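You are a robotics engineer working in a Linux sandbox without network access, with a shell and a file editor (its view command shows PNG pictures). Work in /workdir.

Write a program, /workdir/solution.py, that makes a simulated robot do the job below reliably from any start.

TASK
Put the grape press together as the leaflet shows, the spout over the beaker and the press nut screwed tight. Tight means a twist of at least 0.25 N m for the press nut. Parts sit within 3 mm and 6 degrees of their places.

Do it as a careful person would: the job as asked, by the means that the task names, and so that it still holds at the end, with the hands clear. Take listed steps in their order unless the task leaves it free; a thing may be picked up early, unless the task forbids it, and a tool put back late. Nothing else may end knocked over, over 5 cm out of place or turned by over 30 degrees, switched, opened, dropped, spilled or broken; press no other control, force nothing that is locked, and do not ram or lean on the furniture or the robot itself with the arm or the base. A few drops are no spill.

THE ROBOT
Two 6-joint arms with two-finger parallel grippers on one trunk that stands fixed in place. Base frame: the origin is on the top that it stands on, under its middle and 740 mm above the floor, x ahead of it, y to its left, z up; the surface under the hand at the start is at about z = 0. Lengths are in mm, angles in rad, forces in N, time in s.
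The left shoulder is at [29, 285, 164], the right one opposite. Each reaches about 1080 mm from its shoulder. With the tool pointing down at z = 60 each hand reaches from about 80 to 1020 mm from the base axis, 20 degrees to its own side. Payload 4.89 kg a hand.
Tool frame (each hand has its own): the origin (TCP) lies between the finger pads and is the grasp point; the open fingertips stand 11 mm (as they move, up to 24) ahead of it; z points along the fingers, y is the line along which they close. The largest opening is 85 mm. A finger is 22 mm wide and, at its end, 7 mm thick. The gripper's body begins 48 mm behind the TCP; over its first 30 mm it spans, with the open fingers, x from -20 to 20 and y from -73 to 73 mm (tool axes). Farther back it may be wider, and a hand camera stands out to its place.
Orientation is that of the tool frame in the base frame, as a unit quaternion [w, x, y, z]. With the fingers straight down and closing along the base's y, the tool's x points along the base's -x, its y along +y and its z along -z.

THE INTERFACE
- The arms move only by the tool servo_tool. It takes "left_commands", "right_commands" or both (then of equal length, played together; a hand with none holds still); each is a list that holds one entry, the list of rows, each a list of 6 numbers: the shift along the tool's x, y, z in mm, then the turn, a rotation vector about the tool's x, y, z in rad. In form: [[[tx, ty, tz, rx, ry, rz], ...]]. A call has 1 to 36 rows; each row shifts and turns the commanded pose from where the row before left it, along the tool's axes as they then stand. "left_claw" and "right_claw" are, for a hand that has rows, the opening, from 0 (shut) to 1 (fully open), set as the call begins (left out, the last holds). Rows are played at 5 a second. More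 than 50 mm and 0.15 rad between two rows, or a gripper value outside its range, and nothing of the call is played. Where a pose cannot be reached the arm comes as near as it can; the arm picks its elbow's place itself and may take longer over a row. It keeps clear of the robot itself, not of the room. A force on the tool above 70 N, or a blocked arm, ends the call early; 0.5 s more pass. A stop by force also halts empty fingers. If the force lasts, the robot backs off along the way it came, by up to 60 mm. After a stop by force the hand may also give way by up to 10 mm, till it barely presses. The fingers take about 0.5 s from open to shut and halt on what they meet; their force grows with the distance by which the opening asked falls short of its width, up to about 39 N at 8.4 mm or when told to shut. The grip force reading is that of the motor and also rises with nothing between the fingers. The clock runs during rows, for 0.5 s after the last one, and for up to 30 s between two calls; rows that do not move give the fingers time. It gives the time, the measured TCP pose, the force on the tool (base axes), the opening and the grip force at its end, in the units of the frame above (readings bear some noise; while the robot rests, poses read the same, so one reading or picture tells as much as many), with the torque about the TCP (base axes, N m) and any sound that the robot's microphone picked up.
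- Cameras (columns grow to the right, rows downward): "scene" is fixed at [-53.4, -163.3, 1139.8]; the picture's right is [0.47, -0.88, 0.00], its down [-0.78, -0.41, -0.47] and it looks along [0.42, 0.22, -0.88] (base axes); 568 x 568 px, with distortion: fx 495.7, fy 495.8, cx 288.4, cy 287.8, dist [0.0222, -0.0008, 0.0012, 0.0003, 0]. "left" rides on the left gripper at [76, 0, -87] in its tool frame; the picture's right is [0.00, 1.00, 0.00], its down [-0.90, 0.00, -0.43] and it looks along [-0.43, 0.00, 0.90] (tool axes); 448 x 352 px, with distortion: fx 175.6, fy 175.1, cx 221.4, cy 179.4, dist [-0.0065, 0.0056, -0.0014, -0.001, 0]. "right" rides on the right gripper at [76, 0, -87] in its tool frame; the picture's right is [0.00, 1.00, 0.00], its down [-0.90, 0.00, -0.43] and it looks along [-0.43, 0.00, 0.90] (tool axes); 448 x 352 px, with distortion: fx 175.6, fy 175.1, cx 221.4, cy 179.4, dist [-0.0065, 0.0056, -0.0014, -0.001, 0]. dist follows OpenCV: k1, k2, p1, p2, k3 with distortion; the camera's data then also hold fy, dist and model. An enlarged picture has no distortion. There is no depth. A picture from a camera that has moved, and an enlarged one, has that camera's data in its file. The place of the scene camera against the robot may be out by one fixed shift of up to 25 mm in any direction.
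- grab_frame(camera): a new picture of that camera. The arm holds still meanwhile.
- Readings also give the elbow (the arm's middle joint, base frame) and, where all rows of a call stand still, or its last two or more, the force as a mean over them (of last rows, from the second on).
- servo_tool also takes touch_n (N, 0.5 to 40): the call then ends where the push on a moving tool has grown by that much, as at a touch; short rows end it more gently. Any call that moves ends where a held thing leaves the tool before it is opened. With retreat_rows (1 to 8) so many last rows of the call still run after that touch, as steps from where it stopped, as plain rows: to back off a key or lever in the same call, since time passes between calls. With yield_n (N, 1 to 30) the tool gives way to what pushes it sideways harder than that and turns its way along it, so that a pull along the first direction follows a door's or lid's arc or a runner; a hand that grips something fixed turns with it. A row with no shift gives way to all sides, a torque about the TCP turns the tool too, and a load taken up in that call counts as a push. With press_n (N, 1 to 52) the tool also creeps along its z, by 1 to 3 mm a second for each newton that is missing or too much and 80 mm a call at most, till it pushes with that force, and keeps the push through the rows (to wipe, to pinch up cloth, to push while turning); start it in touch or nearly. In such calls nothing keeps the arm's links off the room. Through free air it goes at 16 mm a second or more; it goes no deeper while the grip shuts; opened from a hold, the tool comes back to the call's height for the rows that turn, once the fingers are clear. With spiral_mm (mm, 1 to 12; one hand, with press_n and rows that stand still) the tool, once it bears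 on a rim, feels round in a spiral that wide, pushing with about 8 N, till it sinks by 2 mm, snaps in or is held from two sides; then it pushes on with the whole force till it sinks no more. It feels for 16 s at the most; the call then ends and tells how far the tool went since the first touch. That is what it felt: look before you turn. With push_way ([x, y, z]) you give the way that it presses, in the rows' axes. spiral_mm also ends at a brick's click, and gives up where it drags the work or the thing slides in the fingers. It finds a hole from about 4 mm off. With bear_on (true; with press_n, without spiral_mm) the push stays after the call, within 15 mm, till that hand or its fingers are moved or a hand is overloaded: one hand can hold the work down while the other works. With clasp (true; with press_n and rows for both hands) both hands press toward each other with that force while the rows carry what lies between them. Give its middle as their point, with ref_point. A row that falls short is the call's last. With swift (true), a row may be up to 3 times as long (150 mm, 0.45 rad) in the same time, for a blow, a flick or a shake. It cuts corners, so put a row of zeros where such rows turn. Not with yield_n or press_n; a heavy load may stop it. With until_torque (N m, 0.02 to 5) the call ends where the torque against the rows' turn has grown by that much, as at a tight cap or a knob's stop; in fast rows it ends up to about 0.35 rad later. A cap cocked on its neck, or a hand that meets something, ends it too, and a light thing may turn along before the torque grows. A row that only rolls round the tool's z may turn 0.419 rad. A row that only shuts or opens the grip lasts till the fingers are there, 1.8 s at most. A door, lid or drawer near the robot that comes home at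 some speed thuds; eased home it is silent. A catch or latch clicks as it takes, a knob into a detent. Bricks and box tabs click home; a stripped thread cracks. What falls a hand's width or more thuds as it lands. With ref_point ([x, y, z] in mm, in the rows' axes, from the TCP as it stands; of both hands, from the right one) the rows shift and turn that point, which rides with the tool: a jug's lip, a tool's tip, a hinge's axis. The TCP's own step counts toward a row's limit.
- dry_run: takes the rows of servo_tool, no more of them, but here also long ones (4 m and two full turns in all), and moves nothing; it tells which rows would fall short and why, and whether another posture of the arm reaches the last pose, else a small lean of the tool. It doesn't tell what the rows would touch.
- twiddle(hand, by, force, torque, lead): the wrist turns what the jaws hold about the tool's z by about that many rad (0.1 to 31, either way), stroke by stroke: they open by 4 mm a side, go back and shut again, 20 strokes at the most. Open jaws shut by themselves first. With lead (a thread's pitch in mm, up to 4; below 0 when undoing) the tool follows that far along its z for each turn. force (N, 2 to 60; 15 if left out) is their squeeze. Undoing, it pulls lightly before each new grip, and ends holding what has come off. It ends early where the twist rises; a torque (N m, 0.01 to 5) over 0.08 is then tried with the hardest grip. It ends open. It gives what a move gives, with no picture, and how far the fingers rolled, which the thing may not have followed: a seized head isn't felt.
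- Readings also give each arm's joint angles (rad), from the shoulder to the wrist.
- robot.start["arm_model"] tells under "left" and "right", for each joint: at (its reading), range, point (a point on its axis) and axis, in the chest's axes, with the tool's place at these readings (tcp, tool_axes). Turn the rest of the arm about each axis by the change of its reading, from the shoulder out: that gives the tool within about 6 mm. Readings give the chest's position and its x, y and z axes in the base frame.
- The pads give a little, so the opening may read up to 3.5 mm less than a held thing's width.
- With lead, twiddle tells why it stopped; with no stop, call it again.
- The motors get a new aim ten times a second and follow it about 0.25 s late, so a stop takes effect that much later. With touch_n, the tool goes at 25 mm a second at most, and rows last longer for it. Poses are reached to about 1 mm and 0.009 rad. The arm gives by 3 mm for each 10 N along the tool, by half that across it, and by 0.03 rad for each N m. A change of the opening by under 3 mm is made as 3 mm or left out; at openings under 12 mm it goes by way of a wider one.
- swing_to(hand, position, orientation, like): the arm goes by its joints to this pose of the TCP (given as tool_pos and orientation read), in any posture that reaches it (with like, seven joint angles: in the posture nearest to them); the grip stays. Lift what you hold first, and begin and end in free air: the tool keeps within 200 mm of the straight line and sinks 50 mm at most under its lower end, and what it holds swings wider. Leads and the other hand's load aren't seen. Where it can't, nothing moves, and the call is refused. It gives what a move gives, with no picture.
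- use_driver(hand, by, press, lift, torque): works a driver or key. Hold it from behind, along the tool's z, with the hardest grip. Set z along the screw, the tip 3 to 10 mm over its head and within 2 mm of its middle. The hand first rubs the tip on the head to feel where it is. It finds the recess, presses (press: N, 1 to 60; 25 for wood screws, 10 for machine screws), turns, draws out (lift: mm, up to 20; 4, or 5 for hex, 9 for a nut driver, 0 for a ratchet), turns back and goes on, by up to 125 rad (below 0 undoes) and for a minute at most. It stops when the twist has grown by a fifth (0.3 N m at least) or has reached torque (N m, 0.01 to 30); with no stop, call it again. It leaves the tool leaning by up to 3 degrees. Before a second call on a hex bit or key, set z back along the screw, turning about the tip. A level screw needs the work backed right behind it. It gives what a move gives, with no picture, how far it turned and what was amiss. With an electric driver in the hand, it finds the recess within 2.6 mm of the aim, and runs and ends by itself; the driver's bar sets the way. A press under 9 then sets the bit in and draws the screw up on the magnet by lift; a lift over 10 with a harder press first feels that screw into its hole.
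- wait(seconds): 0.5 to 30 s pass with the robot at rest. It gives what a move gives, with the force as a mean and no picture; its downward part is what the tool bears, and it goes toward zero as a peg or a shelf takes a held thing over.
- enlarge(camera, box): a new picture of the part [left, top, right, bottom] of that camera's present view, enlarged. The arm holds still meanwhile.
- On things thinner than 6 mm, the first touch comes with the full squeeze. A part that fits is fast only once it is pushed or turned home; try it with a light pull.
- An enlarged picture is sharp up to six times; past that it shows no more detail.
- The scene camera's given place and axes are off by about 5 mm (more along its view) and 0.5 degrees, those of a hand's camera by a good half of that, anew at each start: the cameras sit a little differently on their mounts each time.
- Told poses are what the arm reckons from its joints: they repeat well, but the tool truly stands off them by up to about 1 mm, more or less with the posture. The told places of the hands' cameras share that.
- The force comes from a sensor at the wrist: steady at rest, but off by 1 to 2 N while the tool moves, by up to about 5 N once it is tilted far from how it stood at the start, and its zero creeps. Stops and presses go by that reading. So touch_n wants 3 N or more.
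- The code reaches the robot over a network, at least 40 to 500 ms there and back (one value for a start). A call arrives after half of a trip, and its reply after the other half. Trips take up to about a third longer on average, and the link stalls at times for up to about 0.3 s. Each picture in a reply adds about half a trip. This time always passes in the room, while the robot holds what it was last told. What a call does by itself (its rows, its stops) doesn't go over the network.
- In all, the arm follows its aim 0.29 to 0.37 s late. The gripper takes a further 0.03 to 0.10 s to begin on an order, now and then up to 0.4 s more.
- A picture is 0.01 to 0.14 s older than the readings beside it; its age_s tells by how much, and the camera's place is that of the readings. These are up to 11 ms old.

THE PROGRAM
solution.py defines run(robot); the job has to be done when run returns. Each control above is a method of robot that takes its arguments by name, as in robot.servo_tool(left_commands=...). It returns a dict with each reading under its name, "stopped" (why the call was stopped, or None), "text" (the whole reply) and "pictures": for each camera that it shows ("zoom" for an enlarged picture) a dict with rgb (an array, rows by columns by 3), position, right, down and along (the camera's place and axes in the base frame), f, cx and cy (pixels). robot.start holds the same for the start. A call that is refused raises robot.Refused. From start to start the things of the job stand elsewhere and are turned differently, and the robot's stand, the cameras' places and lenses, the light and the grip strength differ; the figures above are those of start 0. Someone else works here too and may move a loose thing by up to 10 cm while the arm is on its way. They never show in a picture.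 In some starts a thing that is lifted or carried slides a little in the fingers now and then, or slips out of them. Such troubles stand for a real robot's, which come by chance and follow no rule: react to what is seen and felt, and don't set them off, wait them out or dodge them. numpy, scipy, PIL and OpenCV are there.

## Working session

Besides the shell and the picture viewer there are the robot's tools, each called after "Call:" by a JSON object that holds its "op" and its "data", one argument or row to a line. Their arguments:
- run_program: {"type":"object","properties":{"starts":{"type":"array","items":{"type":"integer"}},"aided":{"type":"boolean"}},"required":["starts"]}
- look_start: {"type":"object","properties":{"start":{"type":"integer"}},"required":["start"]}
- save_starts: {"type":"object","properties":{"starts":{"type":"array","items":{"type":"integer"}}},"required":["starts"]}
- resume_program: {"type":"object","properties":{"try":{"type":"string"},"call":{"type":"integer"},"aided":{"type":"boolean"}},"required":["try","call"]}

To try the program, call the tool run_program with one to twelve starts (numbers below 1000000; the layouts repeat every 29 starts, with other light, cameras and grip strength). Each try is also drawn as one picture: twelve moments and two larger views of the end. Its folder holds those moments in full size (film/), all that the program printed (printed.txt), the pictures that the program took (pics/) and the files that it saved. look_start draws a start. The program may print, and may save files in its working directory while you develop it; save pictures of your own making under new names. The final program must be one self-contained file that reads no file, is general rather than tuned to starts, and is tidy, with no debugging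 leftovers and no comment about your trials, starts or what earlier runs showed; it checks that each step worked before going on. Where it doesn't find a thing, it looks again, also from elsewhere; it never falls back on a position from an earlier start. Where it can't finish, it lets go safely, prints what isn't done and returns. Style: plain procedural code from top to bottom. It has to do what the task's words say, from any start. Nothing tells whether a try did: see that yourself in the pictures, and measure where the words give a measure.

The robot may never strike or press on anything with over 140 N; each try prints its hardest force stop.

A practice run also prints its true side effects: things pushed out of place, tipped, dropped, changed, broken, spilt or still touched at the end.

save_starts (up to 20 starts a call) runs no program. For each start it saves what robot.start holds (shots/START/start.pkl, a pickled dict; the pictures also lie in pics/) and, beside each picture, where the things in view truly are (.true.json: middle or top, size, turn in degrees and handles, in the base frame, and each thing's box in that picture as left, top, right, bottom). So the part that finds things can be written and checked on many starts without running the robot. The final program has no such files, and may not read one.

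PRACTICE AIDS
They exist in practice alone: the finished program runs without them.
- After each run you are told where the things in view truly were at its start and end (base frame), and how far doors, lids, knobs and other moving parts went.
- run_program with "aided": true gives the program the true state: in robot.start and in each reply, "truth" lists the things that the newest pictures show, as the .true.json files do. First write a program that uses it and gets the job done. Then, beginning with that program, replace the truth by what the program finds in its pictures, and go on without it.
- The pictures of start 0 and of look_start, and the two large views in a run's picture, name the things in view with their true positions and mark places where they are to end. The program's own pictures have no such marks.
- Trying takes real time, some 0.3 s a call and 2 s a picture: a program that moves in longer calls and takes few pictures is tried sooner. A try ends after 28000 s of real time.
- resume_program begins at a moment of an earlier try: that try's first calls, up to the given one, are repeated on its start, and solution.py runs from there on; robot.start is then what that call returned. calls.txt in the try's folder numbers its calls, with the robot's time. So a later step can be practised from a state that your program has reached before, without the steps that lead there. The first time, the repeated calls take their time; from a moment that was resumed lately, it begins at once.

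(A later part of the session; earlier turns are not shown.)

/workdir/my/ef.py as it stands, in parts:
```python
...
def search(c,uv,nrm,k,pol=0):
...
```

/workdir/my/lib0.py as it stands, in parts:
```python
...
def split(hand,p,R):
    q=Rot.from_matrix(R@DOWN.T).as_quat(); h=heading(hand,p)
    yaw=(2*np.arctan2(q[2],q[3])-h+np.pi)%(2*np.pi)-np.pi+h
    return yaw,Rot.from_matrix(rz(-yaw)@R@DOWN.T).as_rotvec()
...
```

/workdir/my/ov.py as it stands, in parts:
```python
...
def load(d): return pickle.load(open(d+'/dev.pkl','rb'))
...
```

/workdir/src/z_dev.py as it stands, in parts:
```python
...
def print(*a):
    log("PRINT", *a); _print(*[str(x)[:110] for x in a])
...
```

Call:
{"op": "run_program", "data": {
  "starts": [121,127,129,130,132,133,135,136,137,138,141,144]
}}

```text
start 121: the program ran to its end; ended at 1745 s after 767 calls; force stops 0; side effects: none; picture: runs/043_start121/film.png
truly, at the start (base frame, mm): press stand middle [300.0, -5.0, 112.0], turned -88.0 degrees; juice pan middle [423.0, 330.0, 27.0], turned 4.0 degrees; enamel beaker middle [497.0, 119.0, 32.0], turned -73.0 degrees; thrust washer middle [240.0, 226.0, 25.0], turned -86.0 degrees; stave middle [450.0, -205.0, 64.0], turned -93.0 degrees; stave middle [447.0, -261.0, 64.0], turned -93.0 degrees; stave middle [444.0, -317.0, 64.0], turned -93.0 degrees; stave middle [440.0, -373.0, 64.0], turned -93.0 degrees; stave middle [437.0, -429.0, 64.0], turned -93.0 degrees; stave middle [505.0, -208.0, 64.0], turned -93.0 degrees; stave middle [502.0, -264.0, 64.0], turned -93.0 degrees; stave middle [498.0, -320.0, 64.0], turned -93.0 degrees; stave middle [495.0, -376.0, 64.0], turned -93.0 degrees; stave middle [492.0, -432.0, 64.0], turned -93.0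 degrees; strainer disc middle [353.0, -227.0, 23.0], turned -93.0 degrees; pressing plate middle [291.0, -469.0, 40.0], turned 2.0 degrees
truly, at the end (base frame, mm): press stand middle [300.0, -5.0, 112.0], turned -88.0 degrees; juice pan middle [326.0, -5.0, 87.0], turned -88.0 degrees; top hoop middle [340.0, -3.0, 173.0], turned 155.0 degrees; enamel beaker middle [215.0, -6.0, 39.0], turned -43.0 degrees; thrust washer middle [340.0, -3.0, 201.0], turned -114.0 degrees; stave middle [297.0, 25.0, 129.0], turned -124.0 degrees; stave middle [323.0, 45.0, 129.0], turned -160.0 degrees; stave middle [355.0, 46.0, 129.0], turned -16.0 degrees; stave middle [382.0, 27.0, 129.0], turned 128.0 degrees; stave middle [392.0, -3.0, 129.0], turned 92.0 degrees; stave middle [383.0, -34.0, 129.0], turned -124.0 degrees; stave middle [358.0, -54.0, 129.0], turned -160.0 degrees; stave middle [326.0, -55.0, 129.0], turned -16.0 degrees; stave middle [299.0, -37.0, 129.0], turned 128.0 degrees; stave middle [288.0, -6.0, 129.0], turned 93.0 degrees; strainer disc middle [340.0, -5.0, 91.0], turned -1.0 degrees
pan: the left hand was stopped in row 7 (left hand): the held thing left the tool; the commanded pose is now the measured one
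The press is put together and its nut is tight.

start 127: the program ran to its end; ended at 1637 s after 838 calls; force stops 0; side effects: none; picture: runs/043_start127/film.png
truly, at the start (base frame, mm): press stand middle [282.0, 134.0, 112.0], turned -89.0 degrees; juice pan middle [383.0, 553.0, 27.0], turned -93.0 degrees; top hoop middle [185.0, 581.0, 18.0], turned 89.0 degrees; enamel beaker middle [437.0, 310.0, 38.0], turned 146.0 degrees; stave middle [390.0, -48.0, 64.0], turned -90.0 degrees; stave middle [390.0, -104.0, 64.0], turned -90.0 degrees; stave middle [390.0, -160.0, 64.0], turned -90.0 degrees; stave middle [390.0, -216.0, 64.0], turned -90.0 degrees; stave middle [390.0, -272.0, 64.0], turned -90.0 degrees; stave middle [445.0, -48.0, 64.0], turned -90.0 degrees; stave middle [445.0, -104.0, 64.0], turned -90.0 degrees; stave middle [445.0, -160.0, 64.0], turned -90.0 degrees; stave middle [445.0, -216.0, 64.0], turned -90.0 degrees; stave middle [445.0, -272.0, 64.0], turned -90.0 degrees; strainer disc middle [295.0, -75.0, 23.0], turned -90.0 degrees; pressing plate middle [273.0, -309.0, 42.0], turned 14.0 degrees
truly, at the end (base frame, mm): press stand middle [283.0, 134.0, 112.0], turned -89.0 degrees; juice pan middle [309.0, 134.0, 87.0], turned -88.0 degrees; top hoop middle [323.0, 135.0, 173.0], turned 24.0 degrees; enamel beaker middle [198.0, 133.0, 39.0], turned 146.0 degrees; thrust washer middle [322.0, 134.0, 201.0], turned -106.0 degrees; stave middle [280.0, 164.0, 129.0], turned 56.0 degrees; stave middle [306.0, 184.0, 129.0], turned -161.0 degrees; stave middle [338.0, 185.0, 129.0], turned 163.0 degrees; stave middle [365.0, 167.0, 129.0], turned -52.0 degrees; stave middle [376.0, 136.0, 129.0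], turned -88.0 degrees; stave middle [366.0, 105.0, 129.0], turned -125.0 degrees; stave middle [341.0, 85.0, 129.0], turned -161.0 degrees; stave middle [309.0, 84.0, 129.0], turned 164.0 degrees; stave middle [282.0, 102.0, 129.0], turned -53.0 degrees; strainer disc middle [322.0, 135.0, 91.0], turned -45.0 degrees; pressing plate middle [323.0, 135.0, 127.0], turned 68.0 degrees
nut: the fingers missed the nut
The press is put together and its nut is tight.

start 129: the program ran to its end; ended at 1472 s after 777 calls; force stops 0; side effects: none; picture: runs/043_start129/film.png
truly, at the start (base frame, mm): press stand middle [343.0, 74.0, 112.0], turned -88.0 degrees; juice pan middle [442.0, 410.0, 27.0], turned 2.0 degrees; top hoop middle [212.0, 504.0, 18.0], turned -159.0 degrees; enamel beaker middle [468.0, 257.0, 38.0], turned 26.0 degrees; thrust washer middle [254.0, 314.0, 25.0], turned -88.0 degrees; stave middle [464.0, -100.0, 64.0], turned -90.0 degrees; stave middle [464.0, -156.0, 64.0], turned -90.0 degrees; stave middle [464.0, -212.0, 64.0], turned -90.0 degrees; stave middle [464.0, -268.0, 64.0], turned -90.0 degrees; stave middle [464.0, -324.0, 64.0], turned -90.0 degrees; stave middle [519.0, -100.0, 64.0], turned -90.0 degrees; stave middle [519.0, -156.0, 64.0], turned -90.0 degrees; stave middle [519.0, -212.0, 64.0], turned -90.0 degrees; stave middle [519.0, -268.0, 64.0], turned -90.0 degrees; stave middle [519.0, -324.0, 64.0], turned -90.0 degrees; strainer disc middle [369.0, -127.0, 23.0], turned -90.0 degrees
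truly, at the end (base frame, mm): press stand middle [343.0, 74.0, 112.0], turned -88.0 degrees; juice pan middle [369.0, 74.0, 87.0], turned -87.0 degrees; top hoop middle [383.0, 76.0, 173.0], turned 152.0 degrees; enamel beaker middle [257.0, 71.0, 39.0], turned 28.0 degrees; thrust washer middle [383.0, 75.0, 201.0], turned -131.0 degrees; stave middle [339.0, 104.0, 129.0], turned -123.0 degrees; stave middle [365.0, 124.0, 129.0], turned -160.0 degrees; stave middle [397.0, 126.0, 129.0], turned 165.0 degrees; stave middle [424.0, 108.0, 129.0], turned -51.0 degrees; stave middle [436.0, 78.0, 129.0], turned 93.0 degrees; stave middle [428.0, 47.0, 129.0], turned -123.0 degrees; stave middle [402.0, 26.0, 129.0], turned -159.0 degrees; stave middle [370.0, 24.0, 129.0], turned 165.0 degrees; stave middle [343.0, 42.0, 129.0], turned -51.0 degrees; stave middle [331.0, 72.0, 129.0], turned 93.0 degrees; strainer disc middle [384.0, 76.0, 91.0], turned -20.0 degrees
pan: the left hand was stopped in row 5 (left hand): the held thing left the tool; the commanded pose is now the measured one
The press is put together and its nut is tight.

start 130: the program ran to its end; ended at 1408 s after 734 calls; force stops 0; side effects: none; picture: runs/043_start130/film.png
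truly, at the start (base frame, mm): press stand middle [357.0, 71.0, 112.0], turned -92.0 degrees; juice pan middle [421.0, 409.0, 27.0], turned 2.0 degrees; top hoop middle [206.0, 430.0, 23.0], turned -157.0 degrees; enamel beaker middle [493.0, 246.0, 38.0], turned 89.0 degrees; thrust washer middle [235.0, 312.0, 25.0], turned -88.0 degrees; stave middle [427.0, -87.0, 64.0], turned -89.0 degrees; stave middle [428.0, -143.0, 64.0], turned -89.0 degrees; stave middle [429.0, -199.0, 64.0], turned -89.0 degrees; stave middle [429.0, -255.0, 64.0], turned -89.0 degrees; stave middle [430.0, -311.0, 64.0], turned -89.0 degrees; stave middle [482.0, -87.0, 64.0], turned -89.0 degrees; stave middle [483.0, -143.0, 64.0], turned -89.0 degrees; stave middle [483.0, -199.0, 64.0], turned -89.0 degrees; stave middle [484.0, -255.0, 64.0], turned -89.0 degrees; stave middle [485.0, -311.0, 64.0], turned -89.0 degrees; strainer disc middle [312.0, -116.0, 23.0], turned -2.0 degrees
truly, at the end (base frame, mm): press stand middle [357.0, 70.0, 112.0], turned -92.0 degrees; juice pan middle [383.0, 69.0, 87.0], turned -92.0 degrees; top hoop middle [396.0, 70.0, 173.0], turned 142.0 degrees; enamel beaker middle [272.0, 74.0, 39.0], turned 87.0 degrees; thrust washer middle [397.0, 69.0, 201.0], turned -125.0 degrees; stave middle [357.0, 100.0, 129.0], turned -128.0 degrees; stave middle [383.0, 119.0, 129.0], turned -164.0 degrees; stave middle [416.0, 118.0, 129.0], turned 160.0 degrees; stave middle [441.0, 97.0, 129.0], turned -56.0 degrees; stave middle [450.0, 66.0, 129.0], turned 88.0 degrees; stave middle [439.0, 36.0, 129.0], turned -128.0 degrees; stave middle [412.0, 18.0, 129.0], turned -164.0 degrees; stave middle [380.0, 19.0, 129.0], turned 160.0 degrees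; stave middle [354.0, 39.0, 129.0], turned -56.0 degrees; stave middle [346.0, 70.0, 129.0], turned 88.0 degrees; strainer disc middle [397.0, 68.0, 91.0], turned 66.0 degrees
The press is put together and its nut is tight.

start 132: the program ran to its end; ended at 2053 s after 931 calls; force stops 0; side effects: none; picture: runs/043_start132/film.png
truly, at the start (base frame, mm): press stand middle [350.0, 70.0, 112.0], turned -90.0 degrees; juice pan middle [442.0, 411.0, 27.0], turned -174.0 degrees; enamel beaker middle [503.0, 252.0, 38.0], turned 71.0 degrees; thrust washer middle [250.0, 310.0, 25.0], turned -90.0 degrees; stave middle [436.0, -98.0, 64.0], turned -89.0 degrees; stave middle [437.0, -154.0, 64.0], turned -89.0 degrees; stave middle [438.0, -210.0, 64.0], turned -89.0 degrees; stave middle [439.0, -266.0, 64.0], turned -89.0 degrees; stave middle [440.0, -322.0, 64.0], turned -89.0 degrees; stave middle [491.0, -97.0, 64.0], turned -89.0 degrees; stave middle [492.0, -153.0, 64.0], turned -89.0 degrees; stave middle [493.0, -209.0, 64.0], turned -89.0 degrees; stave middle [494.0, -265.0, 64.0], turned -89.0 degrees; stave middle [495.0, -321.0, 64.0], turned -89.0 degrees; strainer disc middle [334.0, -131.0, 23.0], turned 159.0 degrees; pressing plate middle [343.0, -297.0, 42.0], turned 175.0 degrees
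truly, at the end (base frame, mm): press stand middle [350.0, 70.0, 112.0], turned -90.0 degrees; juice pan middle [376.0, 70.0, 87.0], turned -89.0 degrees; top hoop middle [389.0, 71.0, 173.0], turned 149.0 degrees; enamel beaker middle [265.0, 70.0, 39.0], turned -72.0 degrees; thrust washer middle [389.0, 70.0, 201.0], turned -93.0 degrees; stave middle [348.0, 101.0, 129.0], turned -125.0 degrees; stave middle [374.0, 121.0, 129.0], turned -161.0 degrees; stave middle [406.0, 121.0, 129.0], turned 163.0 degrees; stave middle [432.0, 102.0, 129.0], turned -53.0 degrees; stave middle [443.0, 72.0, 129.0], turned 91.0 degrees; stave middle [434.0, 41.0, 129.0], turned -125.0 degrees; stave middle [408.0, 21.0, 129.0], turned -161.0 degrees; stave middle [376.0, 21.0, 129.0], turned 163.0 degrees; stave middle [349.0, 39.0, 129.0], turned -53.0 degrees; stave middle [339.0, 70.0, 129.0], turned 91.0 degrees; strainer disc middle [391.0, 70.0, 91.0], turned -89.0 degrees
nut: the left hand was stopped in row 5 (left hand): the held thing left the tool; the commanded pose is now the measured one
beaker: the left hand was stopped in row 4 (left hand): the held thing left the tool; the commanded pose is now the measured one
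plate: the right hand was stopped in row 4 (right hand): the held thing left the tool; the commanded pose is now the measured one
nut: the fingers missed the nut
The press is put together and its nut is tight.

start 133: the program ran to its end; ended at 1538 s after 811 calls; force stops 0; side effects: none; picture: runs/043_start133/film.png
truly, at the start (base frame, mm): press stand middle [310.0, 125.0, 112.0], turned -96.0 degrees; juice pan middle [392.0, 454.0, 27.0], turned 0.0 degrees; top hoop middle [216.0, 526.0, 23.0], turned 157.0 degrees; enamel beaker middle [406.0, 296.0, 38.0], turned -149.0 degrees; thrust washer middle [203.0, 362.0, 25.0], turned -90.0 degrees; stave middle [390.0, -48.0, 64.0], turned -90.0 degrees; stave middle [390.0, -104.0, 64.0], turned -90.0 degrees; stave middle [390.0, -160.0, 64.0], turned -90.0 degrees; stave middle [390.0, -216.0, 64.0], turned -90.0 degrees; stave middle [390.0, -272.0, 64.0], turned -90.0 degrees; stave middle [445.0, -48.0, 64.0], turned -90.0 degrees; stave middle [445.0, -104.0, 64.0], turned -90.0 degrees; stave middle [445.0, -160.0, 64.0], turned -90.0 degrees; stave middle [445.0, -216.0, 64.0], turned -90.0 degrees; stave middle [445.0, -272.0, 64.0], turned -90.0 degrees; strainer disc middle [295.0, -75.0, 23.0], turned -90.0 degrees
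truly, at the end (base frame, mm): press stand middle [310.0, 125.0, 112.0], turned -96.0 degrees; juice pan middle [335.0, 122.0, 87.0], turned -96.0 degrees; top hoop middle [350.0, 121.0, 173.0], turned 118.0 degrees; enamel beaker middle [225.0, 133.0, 39.0], turned -111.0 degrees; thrust washer middle [350.0, 121.0, 201.0], turned -58.0 degrees; stave middle [310.0, 156.0, 129.0], turned -132.0 degrees; stave middle [339.0, 172.0, 129.0], turned -168.0 degrees; stave middle [371.0, 168.0, 129.0], turned 156.0 degrees; stave middle [395.0, 147.0, 129.0], turned -59.0 degrees; stave middle [402.0, 115.0, 129.0], turned -96.0 degrees; stave middle [388.0, 86.0, 129.0], turned -132.0 degrees; stave middle [360.0, 70.0, 129.0], turned -168.0 degrees; stave middle [328.0, 73.0, 129.0], turned 156.0 degrees; stave middle [304.0, 95.0, 129.0], turned -60.0 degrees; stave middle [297.0, 126.0, 129.0], turned -96.0 degrees; strainer disc middle [351.0, 121.0, 91.0], turned -14.0 degrees
washer: the left hand was stopped in row 3 (left hand): the held thing left the tool; the commanded pose is now the measured one
nut: the fingers missed the nut
The press is put together and its nut is tight.

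start 135: the program ran to its end; ended at 1452 s after 793 calls; force stops 0; side effects: none; picture: runs/043_start135/film.png
truly, at the start (base frame, mm): press stand middle [226.0, 75.0, 112.0], turned 92.0 degrees; juice pan middle [440.0, 400.0, 27.0], turned 0.0 degrees; top hoop middle [219.0, 478.0, 19.0], turned -57.0 degrees; enamel beaker middle [480.0, 242.0, 38.0], turned -90.0 degrees; thrust washer middle [250.0, 310.0, 25.0], turned -90.0 degrees; stave middle [440.0, -98.0, 64.0], turned -90.0 degrees; stave middle [440.0, -154.0, 64.0], turned -90.0 degrees; stave middle [440.0, -210.0, 64.0], turned -90.0 degrees; stave middle [440.0, -266.0, 64.0], turned -90.0 degrees; stave middle [440.0, -322.0, 64.0], turned -90.0 degrees; stave middle [495.0, -98.0, 64.0], turned -90.0 degrees; stave middle [495.0, -154.0, 64.0], turned -90.0 degrees; stave middle [495.0, -210.0, 64.0], turned -90.0 degrees; stave middle [495.0, -266.0, 64.0], turned -90.0 degrees; stave middle [495.0, -322.0, 64.0], turned -90.0 degrees; strainer disc middle [345.0, -125.0, 23.0], turned -90.0 degrees
truly, at the end (base frame, mm): press stand middle [298.0, 70.0, 112.0], turned 92.0 degrees; juice pan middle [273.0, 70.0, 87.0], turned 91.0 degrees; top hoop middle [257.0, 69.0, 173.0], turned -119.0 degrees; enamel beaker middle [383.0, 72.0, 39.0], turned -89.0 degrees; thrust washer middle [258.0, 69.0, 201.0], turned -164.0 degrees; stave middle [301.0, 40.0, 129.0], turned -124.0 degrees; stave middle [275.0, 20.0, 129.0], turned -161.0 degrees; stave middle [243.0, 19.0, 129.0], turned 163.0 degrees; stave middle [216.0, 37.0, 129.0], turned -53.0 degrees; stave middle [206.0, 68.0, 129.0], turned 91.0 degrees; stave middle [215.0, 99.0, 129.0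], turned -125.0 degrees; stave middle [241.0, 119.0, 129.0], turned -161.0 degrees; stave middle [273.0, 119.0, 129.0], turned 163.0 degrees; stave middle [300.0, 101.0, 129.0], turned -53.0 degrees; stave middle [310.0, 70.0, 129.0], turned 92.0 degrees; strainer disc middle [258.0, 68.0, 91.0], turned -20.0 degrees
pan: the left hand was stopped in row 7 (left hand): the held thing left the tool; the commanded pose is now the measured one
The press is put together and its nut is tight.

start 136: the program ran to its end; ended at 1509 s after 833 calls; force stops 0; side effects: none; picture: runs/043_start136/film.png
truly, at the start (base frame, mm): press stand middle [350.0, 70.0, 112.0], turned -90.0 degrees; juice pan middle [430.0, 401.0, 27.0], turned -2.0 degrees; top hoop middle [248.0, 510.0, 21.0], turned -163.0 degrees; enamel beaker middle [465.0, 242.0, 38.0], turned -92.0 degrees; thrust washer middle [237.0, 318.0, 25.0], turned -92.0 degrees; stave middle [435.0, -118.0, 64.0], turned -94.0 degrees; stave middle [431.0, -173.0, 64.0], turned -94.0 degrees; stave middle [427.0, -229.0, 64.0], turned -94.0 degrees; stave middle [423.0, -285.0, 64.0], turned -94.0 degrees; stave middle [419.0, -341.0, 64.0], turned -94.0 degrees; stave middle [490.0, -122.0, 64.0], turned -94.0 degrees; stave middle [486.0, -177.0, 64.0], turned -94.0 degrees; stave middle [482.0, -233.0, 64.0], turned -94.0 degrees; stave middle [478.0, -289.0, 64.0], turned -94.0 degrees; stave middle [474.0, -345.0, 64.0], turned -94.0 degrees; strainer disc middle [339.0, -138.0, 23.0], turned -94.0 degrees
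truly, at the end (base frame, mm): press stand middle [350.0, 70.0, 112.0], turned -90.0 degrees; juice pan middle [375.0, 70.0, 87.0], turned -91.0 degrees; top hoop middle [390.0, 71.0, 173.0], turned 152.0 degrees; enamel beaker middle [265.0, 71.0, 39.0], turned -95.0 degrees; thrust washer middle [389.0, 70.0, 201.0], turned -103.0 degrees; stave middle [348.0, 101.0, 129.0], turned -127.0 degrees; stave middle [374.0, 120.0, 129.0], turned -163.0 degrees; stave middle [406.0, 120.0, 129.0], turned 161.0 degrees; stave middle [432.0, 100.0, 129.0], turned -55.0 degrees; stave middle [442.0, 69.0, 129.0], turned 90.0 degrees; stave middle [431.0, 38.0, 129.0], turned -127.0 degrees; stave middle [405.0, 20.0, 129.0], turned -162.0 degrees; stave middle [373.0, 20.0, 129.0], turned 161.0 degrees; stave middle [347.0, 40.0, 129.0], turned -54.0 degrees; stave middle [337.0, 70.0, 129.0], turned 90.0 degrees; strainer disc middle [390.0, 70.0, 91.0], turned -22.0 degrees
pan: the left hand was stopped in row 4 (left hand): the held thing left the tool; the commanded pose is now the measured one
strainer: the right hand was stopped in row 4 (right hand): the held thing left the tool; the commanded pose is now the measured one
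nut: the fingers missed the nut
The press is put together and its nut is tight.

start 137: the program ran to its end; ended at 1458 s after 819 calls; force stops 0; side effects: none; picture: runs/043_start137/film.png
truly, at the start (base frame, mm): press stand middle [367.0, 74.0, 112.0], turned -94.0 degrees; juice pan middle [423.0, 415.0, 27.0], turned 2.0 degrees; top hoop middle [249.0, 434.0, 23.0], turned -88.0 degrees; enamel beaker middle [466.0, 234.0, 38.0], turned -122.0 degrees; thrust washer middle [236.0, 319.0, 25.0], turned -88.0 degrees; stave middle [440.0, -98.0, 64.0], turned -90.0 degrees; stave middle [440.0, -154.0, 64.0], turned -90.0 degrees; stave middle [440.0, -210.0, 64.0], turned -90.0 degrees; stave middle [440.0, -266.0, 64.0], turned -90.0 degrees; stave middle [440.0, -322.0, 64.0], turned -90.0 degrees; stave middle [495.0, -98.0, 64.0], turned -90.0 degrees; stave middle [495.0, -154.0, 64.0], turned -90.0 degrees; stave middle [495.0, -210.0, 64.0], turned -90.0 degrees; stave middle [495.0, -266.0, 64.0], turned -90.0 degrees; stave middle [495.0, -322.0, 64.0], turned -90.0 degrees; strainer disc middle [345.0, -125.0, 23.0], turned -90.0 degrees
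truly, at the end (base frame, mm): press stand middle [367.0, 74.0, 112.0], turned -94.0 degrees; juice pan middle [393.0, 72.0, 87.0], turned -93.0 degrees; top hoop middle [407.0, 72.0, 173.0], turned -64.0 degrees; enamel beaker middle [282.0, 79.0, 39.0], turned 57.0 degrees; thrust washer middle [407.0, 71.0, 201.0], turned -73.0 degrees; stave middle [367.0, 104.0, 129.0], turned -129.0 degrees; stave middle [394.0, 122.0, 129.0], turned -165.0 degrees; stave middle [426.0, 120.0, 129.0], turned 159.0 degrees; stave middle [451.0, 100.0, 129.0], turned -57.0 degrees; stave middle [460.0, 68.0, 129.0], turned 87.0 degrees; stave middle [448.0, 38.0, 129.0], turned -129.0 degrees; stave middle [421.0, 21.0, 129.0], turned -165.0 degrees; stave middle [388.0, 22.0, 129.0], turned 159.0 degrees; stave middle [363.0, 43.0, 129.0], turned -57.0 degrees; stave middle [355.0, 74.0, 129.0], turned 87.0 degrees; strainer disc middle [407.0, 71.0, 91.0], turned -26.0 degrees
beaker: the beaker is no longer where it was
The press is put together and its nut is tight.

start 138: the program ran to its end; ended at 1590 s after 748 calls; force stops 0; side effects: none; picture: runs/043_start138/film.png
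truly, at the start (base frame, mm): press stand middle [350.0, 70.0, 112.0], turned -90.0 degrees; juice pan middle [420.0, 415.0, 27.0], turned 5.0 degrees; enamel beaker middle [434.0, 236.0, 38.0], turned -101.0 degrees; thrust washer middle [239.0, 308.0, 25.0], turned -85.0 degrees; stave middle [469.0, -126.0, 64.0], turned -95.0 degrees; stave middle [465.0, -181.0, 64.0], turned -95.0 degrees; stave middle [460.0, -237.0, 64.0], turned -95.0 degrees; stave middle [456.0, -293.0, 64.0], turned -95.0 degrees; stave middle [451.0, -349.0, 64.0], turned -95.0 degrees; stave middle [524.0, -130.0, 64.0], turned -95.0 degrees; stave middle [519.0, -186.0, 64.0], turned -95.0 degrees; stave middle [515.0, -242.0, 64.0], turned -95.0 degrees; stave middle [511.0, -297.0, 64.0], turned -95.0 degrees; stave middle [506.0, -353.0, 64.0], turned -95.0 degrees; strainer disc middle [219.0, -111.0, 21.0], turned 100.0 degrees; pressing plate middle [376.0, -311.0, 42.0], turned -174.0 degrees
truly, at the end (base frame, mm): press stand middle [350.0, 70.0, 112.0], turned -90.0 degrees; juice pan middle [376.0, 69.0, 87.0], turned -90.0 degrees; top hoop middle [390.0, 71.0, 173.0], turned 141.0 degrees; enamel beaker middle [265.0, 70.0, 39.0], turned -72.0 degrees; thrust washer middle [390.0, 70.0, 201.0], turned -132.0 degrees; stave middle [348.0, 100.0, 129.0], turned -126.0 degrees; stave middle [374.0, 119.0, 129.0], turned -162.0 degrees; stave middle [406.0, 119.0, 129.0], turned 162.0 degrees; stave middle [433.0, 100.0, 129.0], turned -54.0 degrees; stave middle [443.0, 70.0, 129.0], turned 91.0 degrees; stave middle [433.0, 39.0, 129.0], turned -126.0 degrees; stave middle [407.0, 20.0, 129.0], turned -162.0 degrees; stave middle [375.0, 19.0, 129.0], turned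 162.0 degrees; stave middle [349.0, 39.0, 129.0], turned -53.0 degrees; stave middle [338.0, 69.0, 129.0], turned 90.0 degrees; strainer disc middle [389.0, 70.0, 91.0], turned -22.0 degrees
The press is put together and its nut is tight.

start 141: the program ran to its end; ended at 1325 s after 785 calls; force stops 0; side effects: none; picture: runs/043_start141/film.png
truly, at the start (base frame, mm): press stand middle [350.0, -30.0, 112.0], turned -90.0 degrees; juice pan middle [422.0, 317.0, 27.0], turned 7.0 degrees; top hoop middle [193.0, 316.0, 23.0], turned 81.0 degrees; enamel beaker middle [499.0, 143.0, 38.0], turned 114.0 degrees; thrust washer middle [245.0, 204.0, 25.0], turned -83.0 degrees; stave middle [440.0, -198.0, 64.0], turned -90.0 degrees; stave middle [440.0, -254.0, 64.0], turned -90.0 degrees; stave middle [440.0, -310.0, 64.0], turned -90.0 degrees; stave middle [440.0, -366.0, 64.0], turned -90.0 degrees; stave middle [440.0, -422.0, 64.0], turned -90.0 degrees; stave middle [495.0, -198.0, 64.0], turned -90.0 degrees; stave middle [495.0, -254.0, 64.0], turned -90.0 degrees; stave middle [495.0, -310.0, 64.0], turned -90.0 degrees; stave middle [495.0, -366.0, 64.0], turned -90.0 degrees; stave middle [495.0, -422.0, 64.0], turned -90.0 degrees; strainer disc middle [345.0, -225.0, 23.0], turned -90.0 degrees
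truly, at the end (base frame, mm): press stand middle [350.0, -30.0, 112.0], turned -90.0 degrees; juice pan middle [376.0, -31.0, 87.0], turned -90.0 degrees; top hoop middle [389.0, -31.0, 173.0], turned 169.0 degrees; enamel beaker middle [264.0, -30.0, 39.0], turned 111.0 degrees; thrust washer middle [390.0, -31.0, 201.0], turned -104.0 degrees; stave middle [348.0, 0.0, 129.0], turned -125.0 degrees; stave middle [374.0, 19.0, 129.0], turned -162.0 degrees; stave middle [407.0, 19.0, 129.0], turned -18.0 degrees; stave middle [433.0, 1.0, 129.0], turned -53.0 degrees; stave middle [443.0, -30.0, 129.0], turned 90.0 degrees; stave middle [433.0, -61.0, 129.0], turned -125.0 degrees; stave middle [408.0, -80.0, 129.0], turned -162.0 degrees; stave middle [375.0, -80.0, 129.0], turned -18.0 degrees; stave middle [348.0, -62.0, 129.0], turned -53.0 degrees; stave middle [338.0, -31.0, 129.0], turned 91.0 degrees; strainer disc middle [390.0, -31.0, 91.0], turned -14.0 degrees
hoop: the left hand was stopped in row 4 (left hand): the held thing left the tool; the commanded pose is now the measured one
The press is put together and its nut is tight.

start 144: the program ran to its end; ended at 1394 s after 748 calls; force stops 0; side effects: none; picture: runs/043_start144/film.png
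truly, at the start (base frame, mm): press stand middle [275.0, 118.0, 112.0], turned 91.0 degrees; juice pan middle [439.0, 445.0, 27.0], turned 0.0 degrees; enamel beaker middle [460.0, 293.0, 38.0], turned 159.0 degrees; thrust washer middle [248.0, 356.0, 25.0], turned -90.0 degrees; stave middle [440.0, -48.0, 64.0], turned -90.0 degrees; stave middle [440.0, -104.0, 64.0], turned -90.0 degrees; stave middle [440.0, -160.0, 64.0], turned -90.0 degrees; stave middle [440.0, -216.0, 64.0], turned -90.0 degrees; stave middle [440.0, -272.0, 64.0], turned -90.0 degrees; stave middle [495.0, -48.0, 64.0], turned -90.0 degrees; stave middle [495.0, -104.0, 64.0], turned -90.0 degrees; stave middle [495.0, -160.0, 64.0], turned -90.0 degrees; stave middle [495.0, -216.0, 64.0], turned -90.0 degrees; stave middle [495.0, -272.0, 64.0], turned -90.0 degrees; strainer disc middle [345.0, -75.0, 23.0], turned -90.0 degrees; pressing plate middle [340.0, -324.0, 38.0], turned -42.0 degrees
truly, at the end (base frame, mm): press stand middle [275.0, 118.0, 112.0], turned 91.0 degrees; juice pan middle [249.0, 118.0, 87.0], turned 89.0 degrees; top hoop middle [235.0, 118.0, 173.0], turned 122.0 degrees; enamel beaker middle [360.0, 119.0, 39.0], turned -171.0 degrees; thrust washer middle [235.0, 117.0, 201.0], turned -161.0 degrees; stave middle [276.0, 87.0, 129.0], turned -127.0 degrees; stave middle [250.0, 68.0, 129.0], turned -162.0 degrees; stave middle [218.0, 68.0, 129.0], turned 163.0 degrees; stave middle [192.0, 87.0, 129.0], turned -55.0 degrees; stave middle [182.0, 118.0, 129.0], turned -91.0 degrees; stave middle [192.0, 149.0, 129.0], turned -126.0 degrees; stave middle [219.0, 168.0, 129.0], turned 17.0 degrees; stave middle [251.0, 168.0, 129.0], turned -19.0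 degrees; stave middle [277.0, 148.0, 129.0], turned -54.0 degrees; stave middle [287.0, 117.0, 129.0], turned -91.0 degrees; strainer disc middle [234.0, 117.0, 91.0], turned -8.0 degrees
The press is put together and its nut is tight.
```

```bash
cd /workdir; cmp solution.py final_043.py && echo same; ls runs/043_start127; tail -60 runs/043_start127/calls.txt | cut -c1-200; python3 - <<'EOF'
import json,glob
for f in glob.glob('/workdir/shots/19/**/*scene*.true.json',recursive=True):
    d=json.load(open(f)); 
    for t in (d if isinstance(d,list) else d.get('things',d)):
        if 'stand' in str(t)[:80]: print(str(t)[:200])
EOF
grep -l "missed the nut" runs/*/printed.txt
```

```text
same
calls.txt
film
film.png
pics
printed.txt
solution.py
779 1542.6 s servo_tool
780 1544.2 s servo_tool
781 1546.0 s servo_tool
782 1549.3 s servo_tool
783 1550.8 s servo_tool
784 1552.0 s servo_tool
785 1555.6 s servo_tool
786 1557.3 s servo_tool
787 1558.5 s servo_tool
788 1560.0 s servo_tool
789 1561.4 s servo_tool
790 1562.8 s servo_tool
791 1564.3 s servo_tool
792 1565.7 s servo_tool
793 1567.2 s servo_tool
794 1568.6 s servo_tool
795 1569.9 s servo_tool
796 1571.3 s servo_tool
797 1572.7 s servo_tool
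798 1574.2 s servo_tool
799 1575.6 s servo_tool
800 1577.1 s servo_tool
801 1578.5 s servo_tool
802 1579.8 s servo_tool
803 1581.2 s servo_tool
804 1583.3 s servo_tool
805 1587.1 s servo_tool
806 1588.8 s servo_tool
807 1590.6 s servo_tool
808 1591.8 s servo_tool
809 1593.7 s servo_tool
810 1594.9 s servo_tool
811 1595.4 s dry_run
812 1597.0 s servo_tool
813 1597.3 s enlarge
814 1597.6 s enlarge
815 1599.0 s dry_run
816 1600.5 s servo_tool
817 1600.7 s enlarge
818 1607.3 s servo_tool
819 1608.9 s servo_tool
820 1610.8 s servo_tool
821 1611.8 s servo_tool
822 1613.3 s servo_tool
823 1614.7 s servo_tool
824 1616.0 s servo_tool
825 1617.4 s servo_tool
826 1618.9 s servo_tool
827 1620.3 s servo_tool
828 1621.6 s servo_tool
829 1623.4 s servo_tool
830 1624.7 s servo_tool
831 1625.1 s dry_run
832 1626.6 s servo_tool
833 1626.9 s enlarge
834 1627.3 s enlarge
835 1628.6 s dry_run
836 1630.4 s servo_tool
837 1630.7 s enlarge
838 1636.7 s servo_tool
{'name': 'press stand', 'centre': [226.0, 75.0, 112.0], 'size': [190.0, 270.0, 225.0], 'yaw': 92.0, 'tilt': 0, 'foot_top_z': [0.0, 225.0], 'box': [217, 301, 319, 437]}
runs/025_start0/printed.txt
runs/041_start115/printed.txt
runs/043_start127/printed.txt
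runs/043_start132/printed.txt
runs/043_start133/printed.txt
runs/043_start136/printed.txt
```

```bash
cd /workdir; grep -n -B42 -A32 "missed the nut" runs/041_start115/log.txt | grep -E "play|PRINT|fit" | sed 's/play left//; s/the commanded pose.*//' | cut -c1-190; for r in 039_start77 041_start106; do grep -E "stand v|^.*left \[|STEP [0-4] " runs/$r/log.txt | head -12 | cut -c1-150; done
```

```text
419-[916 t1634]  n2 opNone {'touch_n': 6.0} -> [235.9 117.7 245.9] F[0.  0.5 1.2] M[-0.04, 0.04, 0.0] w43.6 g0.1  
420-[917 t1635]  n1 op0.0 {} -> [235.4 117.9 246.2] F[-2.   4.4  4. ] M[0.03, -0.02, -0.01] w31.2 g29.3  
421-[918 t1638]  n12 opNone {'press_n': 4, 'until_torque': 0.15} -> [234.4 116.9 245.2] F[-4.2  0.2  3.6] M[-0.06, 0.05, 0.02] w31.2 g29.7  
422-[920 t1644]  n2 opNone {'touch_n': 6.0} -> [235.2 117.5 246. ] F[-0.6  0.6  0. ] M[-0.04, -0.06, 0.0] w44.4 g0.1  
423-[921 t1646]  n1 op0.0 {} -> [234.9 117.7 246.1] F[-1.4  1.5  0.3] M[-0.06, -0.05, -0.01] w30.8 g29.4  
424-[922 t1649]  n12 opNone {'press_n': 4, 'until_torque': 0.15} -> [234.8 117.5 245.5] F[-1.8  0.2  3.7] M[0.07, -0.12, 0.04] w30.8 g29.6  
425-[924 t1654]  n2 opNone {'touch_n': 6.0} -> [235. 117. 246.] F[0.2 0.4 0.2] M[-0.02, 0.06, -0.01] w44.4 g0.0  
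426-[925 t1656]  n1 op0.0 {} -> [234.5 117.5 246. ] F[-3.9  0.3  0.1] M[-0.14, 0.0, -0.01] w30.8 g29.6  
427-[926 t1659]  n12 opNone {'press_n': 4, 'until_torque': 0.15} -> [235.  117.7 245. ] F[-1.7  1.6  5.5] M[0.0, 0.04, 0.04] w30.8 g29.5  
428-[928 t1664]  n2 opNone {'touch_n': 6.0} -> [234.5 117.8 245.3] F[-0.1  0.7  0.4] M[-0.06, 0.04, -0.02] w43.9 g0.1  
429-[929 t1666]  n1 op0.0 {} -> [234.7 117.6 245.6] F[ 1.2 -0.7  1.3] M[-0.02, 0.0, -0.01] w30.4 g29.7  
430-[930 t1669]  n12 opNone {'press_n': 4, 'until_torque': 0.15} -> [234.6 117.4 244.8] F[-0.6  0.9  2.1] M[-0.08, -0.03, 0.03] w30.4 g29.7  
431-[932 t1674]  n2 opNone {'touch_n': 6.0} -> [235.7 116.9 245.1] F[-0.8  1.   0.7] M[-0.12, -0.1, -0.01] w43.9 g0.2  
432-[933 t1676]  n1 op0.0 {} -> [235.1 117.7 245.7] F[-3.1  3.1  2.1] M[0.04, 0.11, 0.01] w30.4 g30.5  
433-[934 t1679]  n12 opNone {'press_n': 4, 'until_torque': 0.15} -> [234.9 117.3 244.9] F[-3.8  0.4  3.8] M[-0.11, 0.1, 0.03] w30.4 g29.7  
434-[936 t1684]  n2 opNone {'touch_n': 6.0} -> [235.3 117.3 245.3] F[-1.1  0.4 -0.4] M[-0.03, -0.12, -0.01] w43.6 g0.0  
435-[937 t1686]  n1 op0.0 {} -> [235.  117.7 245.4] F[-0.7  0.1 -0.7] M[0.04, -0.08, -0.01] w30.4 g29.4  
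436-[938 t1689]  n12 opNone {'press_n': 4, 'until_torque': 0.15} -> [234.7 117.3 244.7] F[-4.2 -0.6  3.1] M[0.04, 0.04, 0.04] w30.0 g29.5  
437-[940 t1695]  n2 opNone {'touch_n': 6.0} -> [235.6 116.7 245.7] F[-0.8  0.9  0.5] M[-0.1, -0.09, 0.0] w44.4 g0.0  
438-[941 t1696]  n1 op0.0 {} -> [234.9 117.1 245.6] F[-2.6  2.8  0.3] M[-0.09, -0.1, -0.01] w30.0 g30.1  
439-[942 t1699]  n12 opNone {'press_n': 4, 'until_torque': 0.15} -> [234.5 116.6 245.3] F[-5.6  0.4  3.6] M[0.0, -0.06, 0.03] w28.1 g29.8  
440-[944 t1705]  n2 opNone {'touch_n': 6.0} -> [235.2 117.3 245.5] F[-0.9  0.5  0.6] M[-0.04, -0.09, -0.02] w44.4 g0.1  
441-[945 t1706]  n1 op0.0 {} -> [235.  117.5 245.8] F[-2.   1.7  0.8] M[-0.12, -0.14, 0.02] w27.6 g30.0  
442-[946 t1709]  n12 opNone {'press_n': 4, 'until_torque': 0.15} -> [235.  117.2 245.4] F[-0.2  0.2  0.3] M[0.0, -0.08, -0.37] w27.6 g29.8 stopped in row 11 (left hand): the torque grew by t
443-[947 t1711]  n3 opNone {} -> [235.  117.2 245.6] F[-0.7  0.   0.6] M[0.03, -0.03, 0.37] w27.6 g29.7  
444-[948 t1712]  n3 opNone {} -> [235.  117.3 245.6] F[-0.6  1.2  0.6] M[-0.14, 0.02, 0.4] w28.1 g29.9  
445-[949 t1713]  n3 opNone {} -> [235.  117.3 245.9] F[-1.   0.8  3.1] M[-0.08, 0.0, 0.4] w28.8 g29.6  
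446-[950 t1715]  n3 opNone {} -> [234.8 117.1 246. ] F[-0.5  0.9  2.6] M[-0.11, 0.06, 0.38] w29.2 g30.0  
447-[951 t1716]  n3 opNone {} -> [234.8 117.1 246.2] F[-1.1  1.2  2.5] M[-0.14, -0.02, 0.28] w29.5 g29.1  
448-[952 t1717]  n3 opNone {} -> [234.7 117.  246.4] F[-0.6  1.   3.7] M[-0.08, 0.04, 0.24] w29.5 g29.9  
449-[953 t1719]  n3 opNone {} -> [234.8 117.1 246.7] F[-0.8  0.8  3.7] M[-0.09, 0.03, 0.17] w29.5 g29.2  
450-[954 t1720]  n3 opNone {} -> [234.8 117.3 247.2] F[-1.6  2.2  5.7] M[-0.15, -0.05, 0.09] w29.2 g29.8  
451-[956 t1726]  n2 opNone {'touch_n': 6.0} -> [234.8 117.5 247.8] F[-0.3  0.6  0.1] M[-0.06, -0.01, -0.02] w43.6 g0.1  
452-[957 t1727]  n1 op0.0 {} -> [234.9 117.5 248. ] F[0.1 0.9 1.5] M[-0.07, 0.08, -0.03] w29.2 g29.7  
453-[958 t1728]  n12 opNone {'press_n': 4, 'until_torque': 0.15} -> [234.7 117.4 249. ] F[-0.1  0.6  1.7] M[-0.07, 0.0, 0.12] w27.6 g30.1 stopped in row 3 (left hand): the torque grew by the
454-[959 t1729]  n3 opNone {} -> [234.7 117.4 249.1] F[-1.   0.9  3.2] M[-0.09, -0.08, 0.38] w28.1 g30.0  
455-[960 t1731]  n3 opNone {} -> [234.8 117.7 251.7] F[-1.8  2.1 10.4] M[0.01, 0.03, 0.07] w0.0 g19.9  
456-[961 t1732]  n11 opNone {'press_n': 4, 'until_torque': 0.15} -> [234.7 117.5 251.7] F[-0.9  0.6  1.6] M[-0.11, -0.07, -0.02] w0.0 g23.3 stopped in row 3 (left hand): the held thing left 
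457-[962 t1732]  n3 opNone {} -> [234.7 117.6 251.7] F[ 0.1  0.7 -0.2] M[-0.06, 0.03, 0.0] w0.0 g24.2 stopped in row 2 (left hand): the held thing left the tool; 
458-[963 t1735]  n10 opNone {'press_n': 4, 'until_torque': 0.15} -> [234.7 117.7 251.7] F[-0.1  0.3  3.4] M[-0.01, -0.05, 0.0] w0.0 g24.5  
459-[965 t1741]  n2 opNone {'touch_n': 6.0} -> [234.7 117.4 251.9] F[-0.8  0.5  0.7] M[-0.05, -0.08, 0.01] w43.9 g0.1  
460-[966 t1742]  n1 op0.0 {} -> [234.6 117.6 251.8] F[-0.4  0.4 -0.1] M[-0.03, -0.02, 0.0] w0.0 g23.0  
461:[966 t1742] PRINT nut: the fingers missed the nut
462-[967 t1743]  n1 op10.0 {} -> [234.7 117.5 252.2] F[ 0.2 -0.3  0.8] M[0.01, -0.02, 0.0] w10.0 g0.0  
463-[973 t1748] fit#159 stand v[218] s0.83 [234.5 117.5  -0.3] tilt0.1 d[ 0.5  0.  -0.3] rv[-0.  -0.1  0. ]
464-[976 t1752] fit#160 nut v[217, 219] s0.84 [234.8 117.4 204.5] tilt0.1 d[  0.4   0.  -10.7] rv[  0.2  -0.1 105.9]
465-[978 t1760]  n2 opNone {'touch_n': 6.0} -> [235.3 117.9 238. ] F[-0.6  0.2  0.6] M[0.0, -0.06, 0.02] w44.4 g0.1  
466-[979 t1762]  n1 op0.0 {} -> [235.1 117.8 238.4] F[-1.9  0.   2.2] M[-0.05, 0.09, 0.1] w31.2 g29.9  
467-[980 t1763]  n4 opNone {'press_n': 4, 'until_torque': 0.15} -> [235.  117.2 239.3] F[-0.4 -1.2  2.1] M[0.05, -0.01, -0.23] w31.2 g29.7 stopped in row 2 (left hand): the torque grew by th
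468-[981 t1764]  n3 opNone {} -> [235.  117.1 239.5] F[-1.1  0.3  3.1] M[-0.08, -0.02, 0.13] w30.8 g29.5  
469-[982 t1766]  n3 opNone {} -> [235.  117.1 239.7] F[-1.6  0.2  3.5] M[-0.03, -0.09, 0.08] w30.8 g29.6  
470-[983 t1767]  n4 opNone {'press_n': 4, 'until_torque': 0.15} -> [234.8 117.4 240.8] F[-0.9  1.1  2.2] M[-0.02, -0.02, 0.14] w28.8 g29.6 stopped in row 3 (left hand): the torque grew by th
471-[984 t1768]  n3 opNone {} -> [234.8 117.3 240.9] F[-0.9  0.3  4. ] M[-0.03, 0.03, 0.44] w29.5 g30.3  
472-[985 t1770]  n3 opNone {} -> [234.8 117.3 241.1] F[-1.   0.2  3.3] M[0.01, 0.03, 0.37] w30.0 g29.7  
473-[986 t1771]  n3 opNone {} -> [234.8 117.2 241.3] F[-1.4  0.2  4.2] M[0.03, -0.01, 0.3] w30.4 g29.9  
474-[987 t1772]  n3 opNone {} -> [234.9 117.4 241.3] F[-1.8  0.5  2.8] M[-0.03, -0.11, 0.58] w30.4 g30.0  
475-[988 t1774]  n1 op40.4 {} -> [234.8 117.5 240.1] F[-1.   0.   0.2] M[0.02, -0.1, -0.01] w40.0 g0.0  
476-[994 t1778] fit#161 stand v[221] s0.82 [234.9 117.3  -0.2] tilt0.0 d[ 0.2  0.2 -0.2] rv[ 0.   0.  -0.1]
477-[997 t1781] fit#162 nut v[220, 222] s0.83 [234.8 117.6 204.4] tilt0.4 d[ 0.4 -0.2 -0.2] rv[ -0.4   0.2 102.7]
478-[997 t1781] PRINT The press is put together and its nut is tight.
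[2 t4] === STEP 0 stand 0
[8 t12] fit#0 stand v[2] s0.93 [190.3  71.7  -0.1] tilt0.2 d[-4.   2.2 -0.1] rv[0.  0.2 1.8]
[55 t121] left [185.4  73.4   0. ] rv[  -0.1   -0.1 -178.4] [ 0.9  1.2  0.9 -1.2 10.7  2. ]
[55 t121] === STEP 1 beaker 0
[56 t121] sight beaker left [479.1 242.   58. ]
[83 t175] fit#6 stand v[28] s0.95 [184.1  73.6  -0. ] tilt0.1 d[ 1.2 -0.2 -0. ] rv[-0. -0. -0.]
[88 t183] sight beaker left [477.2 252.3  58. ]
[110 t245] fit#12 stand v[35] s0.81 [184.7  74.    0.6] tilt0.1 d[ 0.7 -0.6  0.6] rv[ 0.  0. -0.]
[121 t262] fit#13 stand v[37] s0.90 [185.2  73.6  -0.1] tilt0.1 d[ 0.2 -0.2 -0.1] rv[-0.   0.   0.1]
[124 t267] === STEP 2 pan 0
[126 t274] sight pan left [439.8 423.7  30. ]
[146 t316] fit#20 stand v[44] s0.50 [185.3  72.9   0. ] tilt0.1 d[ 0.1  0.5 -0. ] rv[ 0.  -0.   0.1]grep: runs/039_start77/log.txt: No such file or directory
```

View /workdir/runs/043_start135/film.png

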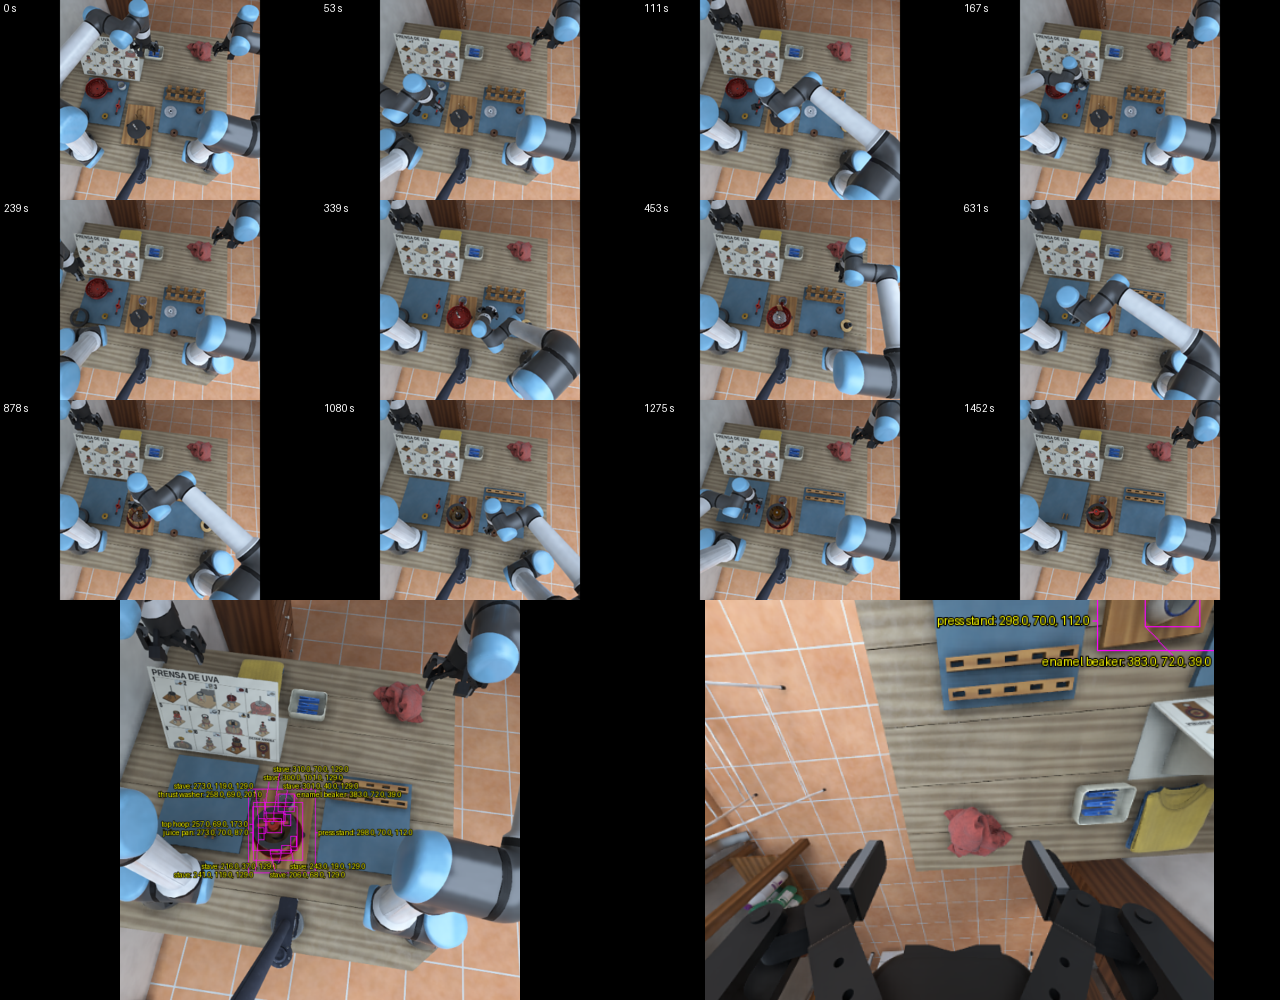

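```bash
cd /workdir; python3 - <<'EOF'
import re,glob
for f in sorted(glob.glob('runs/03[3-9]_*/log.txt')+glob.glob('runs/04*_*/log.txt')):
    step=None; ev=[]; drop=False; st=None
    for l in open(f):
        m=re.search(r'=== STEP (\d+)',l)
        if m: step=int(m.group(1)); drop=False
        if 'DROP' in l or 'held thing left' in l: drop=True
        if ('no longer where' in l or 'stand has moved' in l) and not drop and 'PRINT' in l: ev.append((step,l.split('PRINT')[1].strip()[:22],re.search(r't(\d+)',l).group(1)))
        m=re.search(r'stand v\[\d+\] s([\d.]+) \[\s*([-\d.]+)\s+([-\d.]+)',l)
        if m and float(m.group(1))>0.6:
            p=(float(m.group(2)),float(m.group(3)))
            if st and abs(p[0]-st[0])+abs(p[1]-st[1])>15: ev.append((step,'STAND',re.search(r't(\d+)',l).group(1)))
            st=p
    if ev: print(f[5:-8],ev[:4])
EOF
grep -n "NUT_TIGHT_HEIGHT" src/*.py
```

```text
033_start34 [(19, 'nut: the nut is no lon', '1095')]
033_start68 [(17, 'block: the block is no', '859')]
033_start77 [(0, 'STAND', '31')]
033_start80 [(16, 'block: the block is no', '815')]
035_start30 [(2, 'pan: the pan is no lon', '149')]
035_start33 [(0, 'STAND', '36')]
035_start37 [(3, 'strainer: the strainer', '208')]
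036_start30 [(3, 'strainer: the strainer', '335')]
036_start53 [(0, 'STAND', '36'), (13, 'stave: the stave is no', '957')]
039_start45 [(1, 'beaker: the beaker is ', '186')]
039_start59 [(1, 'beaker: the beaker is ', '121')]
039_start63 [(2, 'pan: the pan is no lon', '319')]
039_start82 [(15, 'plate: the plate is no', '1268')]
041_start92 [(3, 'strainer: the strainer', '266')]
041_start96 [(1, 'beaker: the beaker is ', '116')]
041_start98 [(17, 'block: the block is no', '2274'), (17, 'block: the block is no', '3977')]
src/a_head.py:136:NUT_TIGHT_HEIGHT, NUT_TWIST = 203.5, 0.45
src/e_job.py:544:    (_, nut), seat = STATE["fitted"].pop(), shift(z=NUT_TIGHT_HEIGHT)
src/e_job.py:552:        above = tool_pose(hand)[2, 3] - NUT_GRIP[2, 3] - NUT_TIGHT_HEIGHT
```

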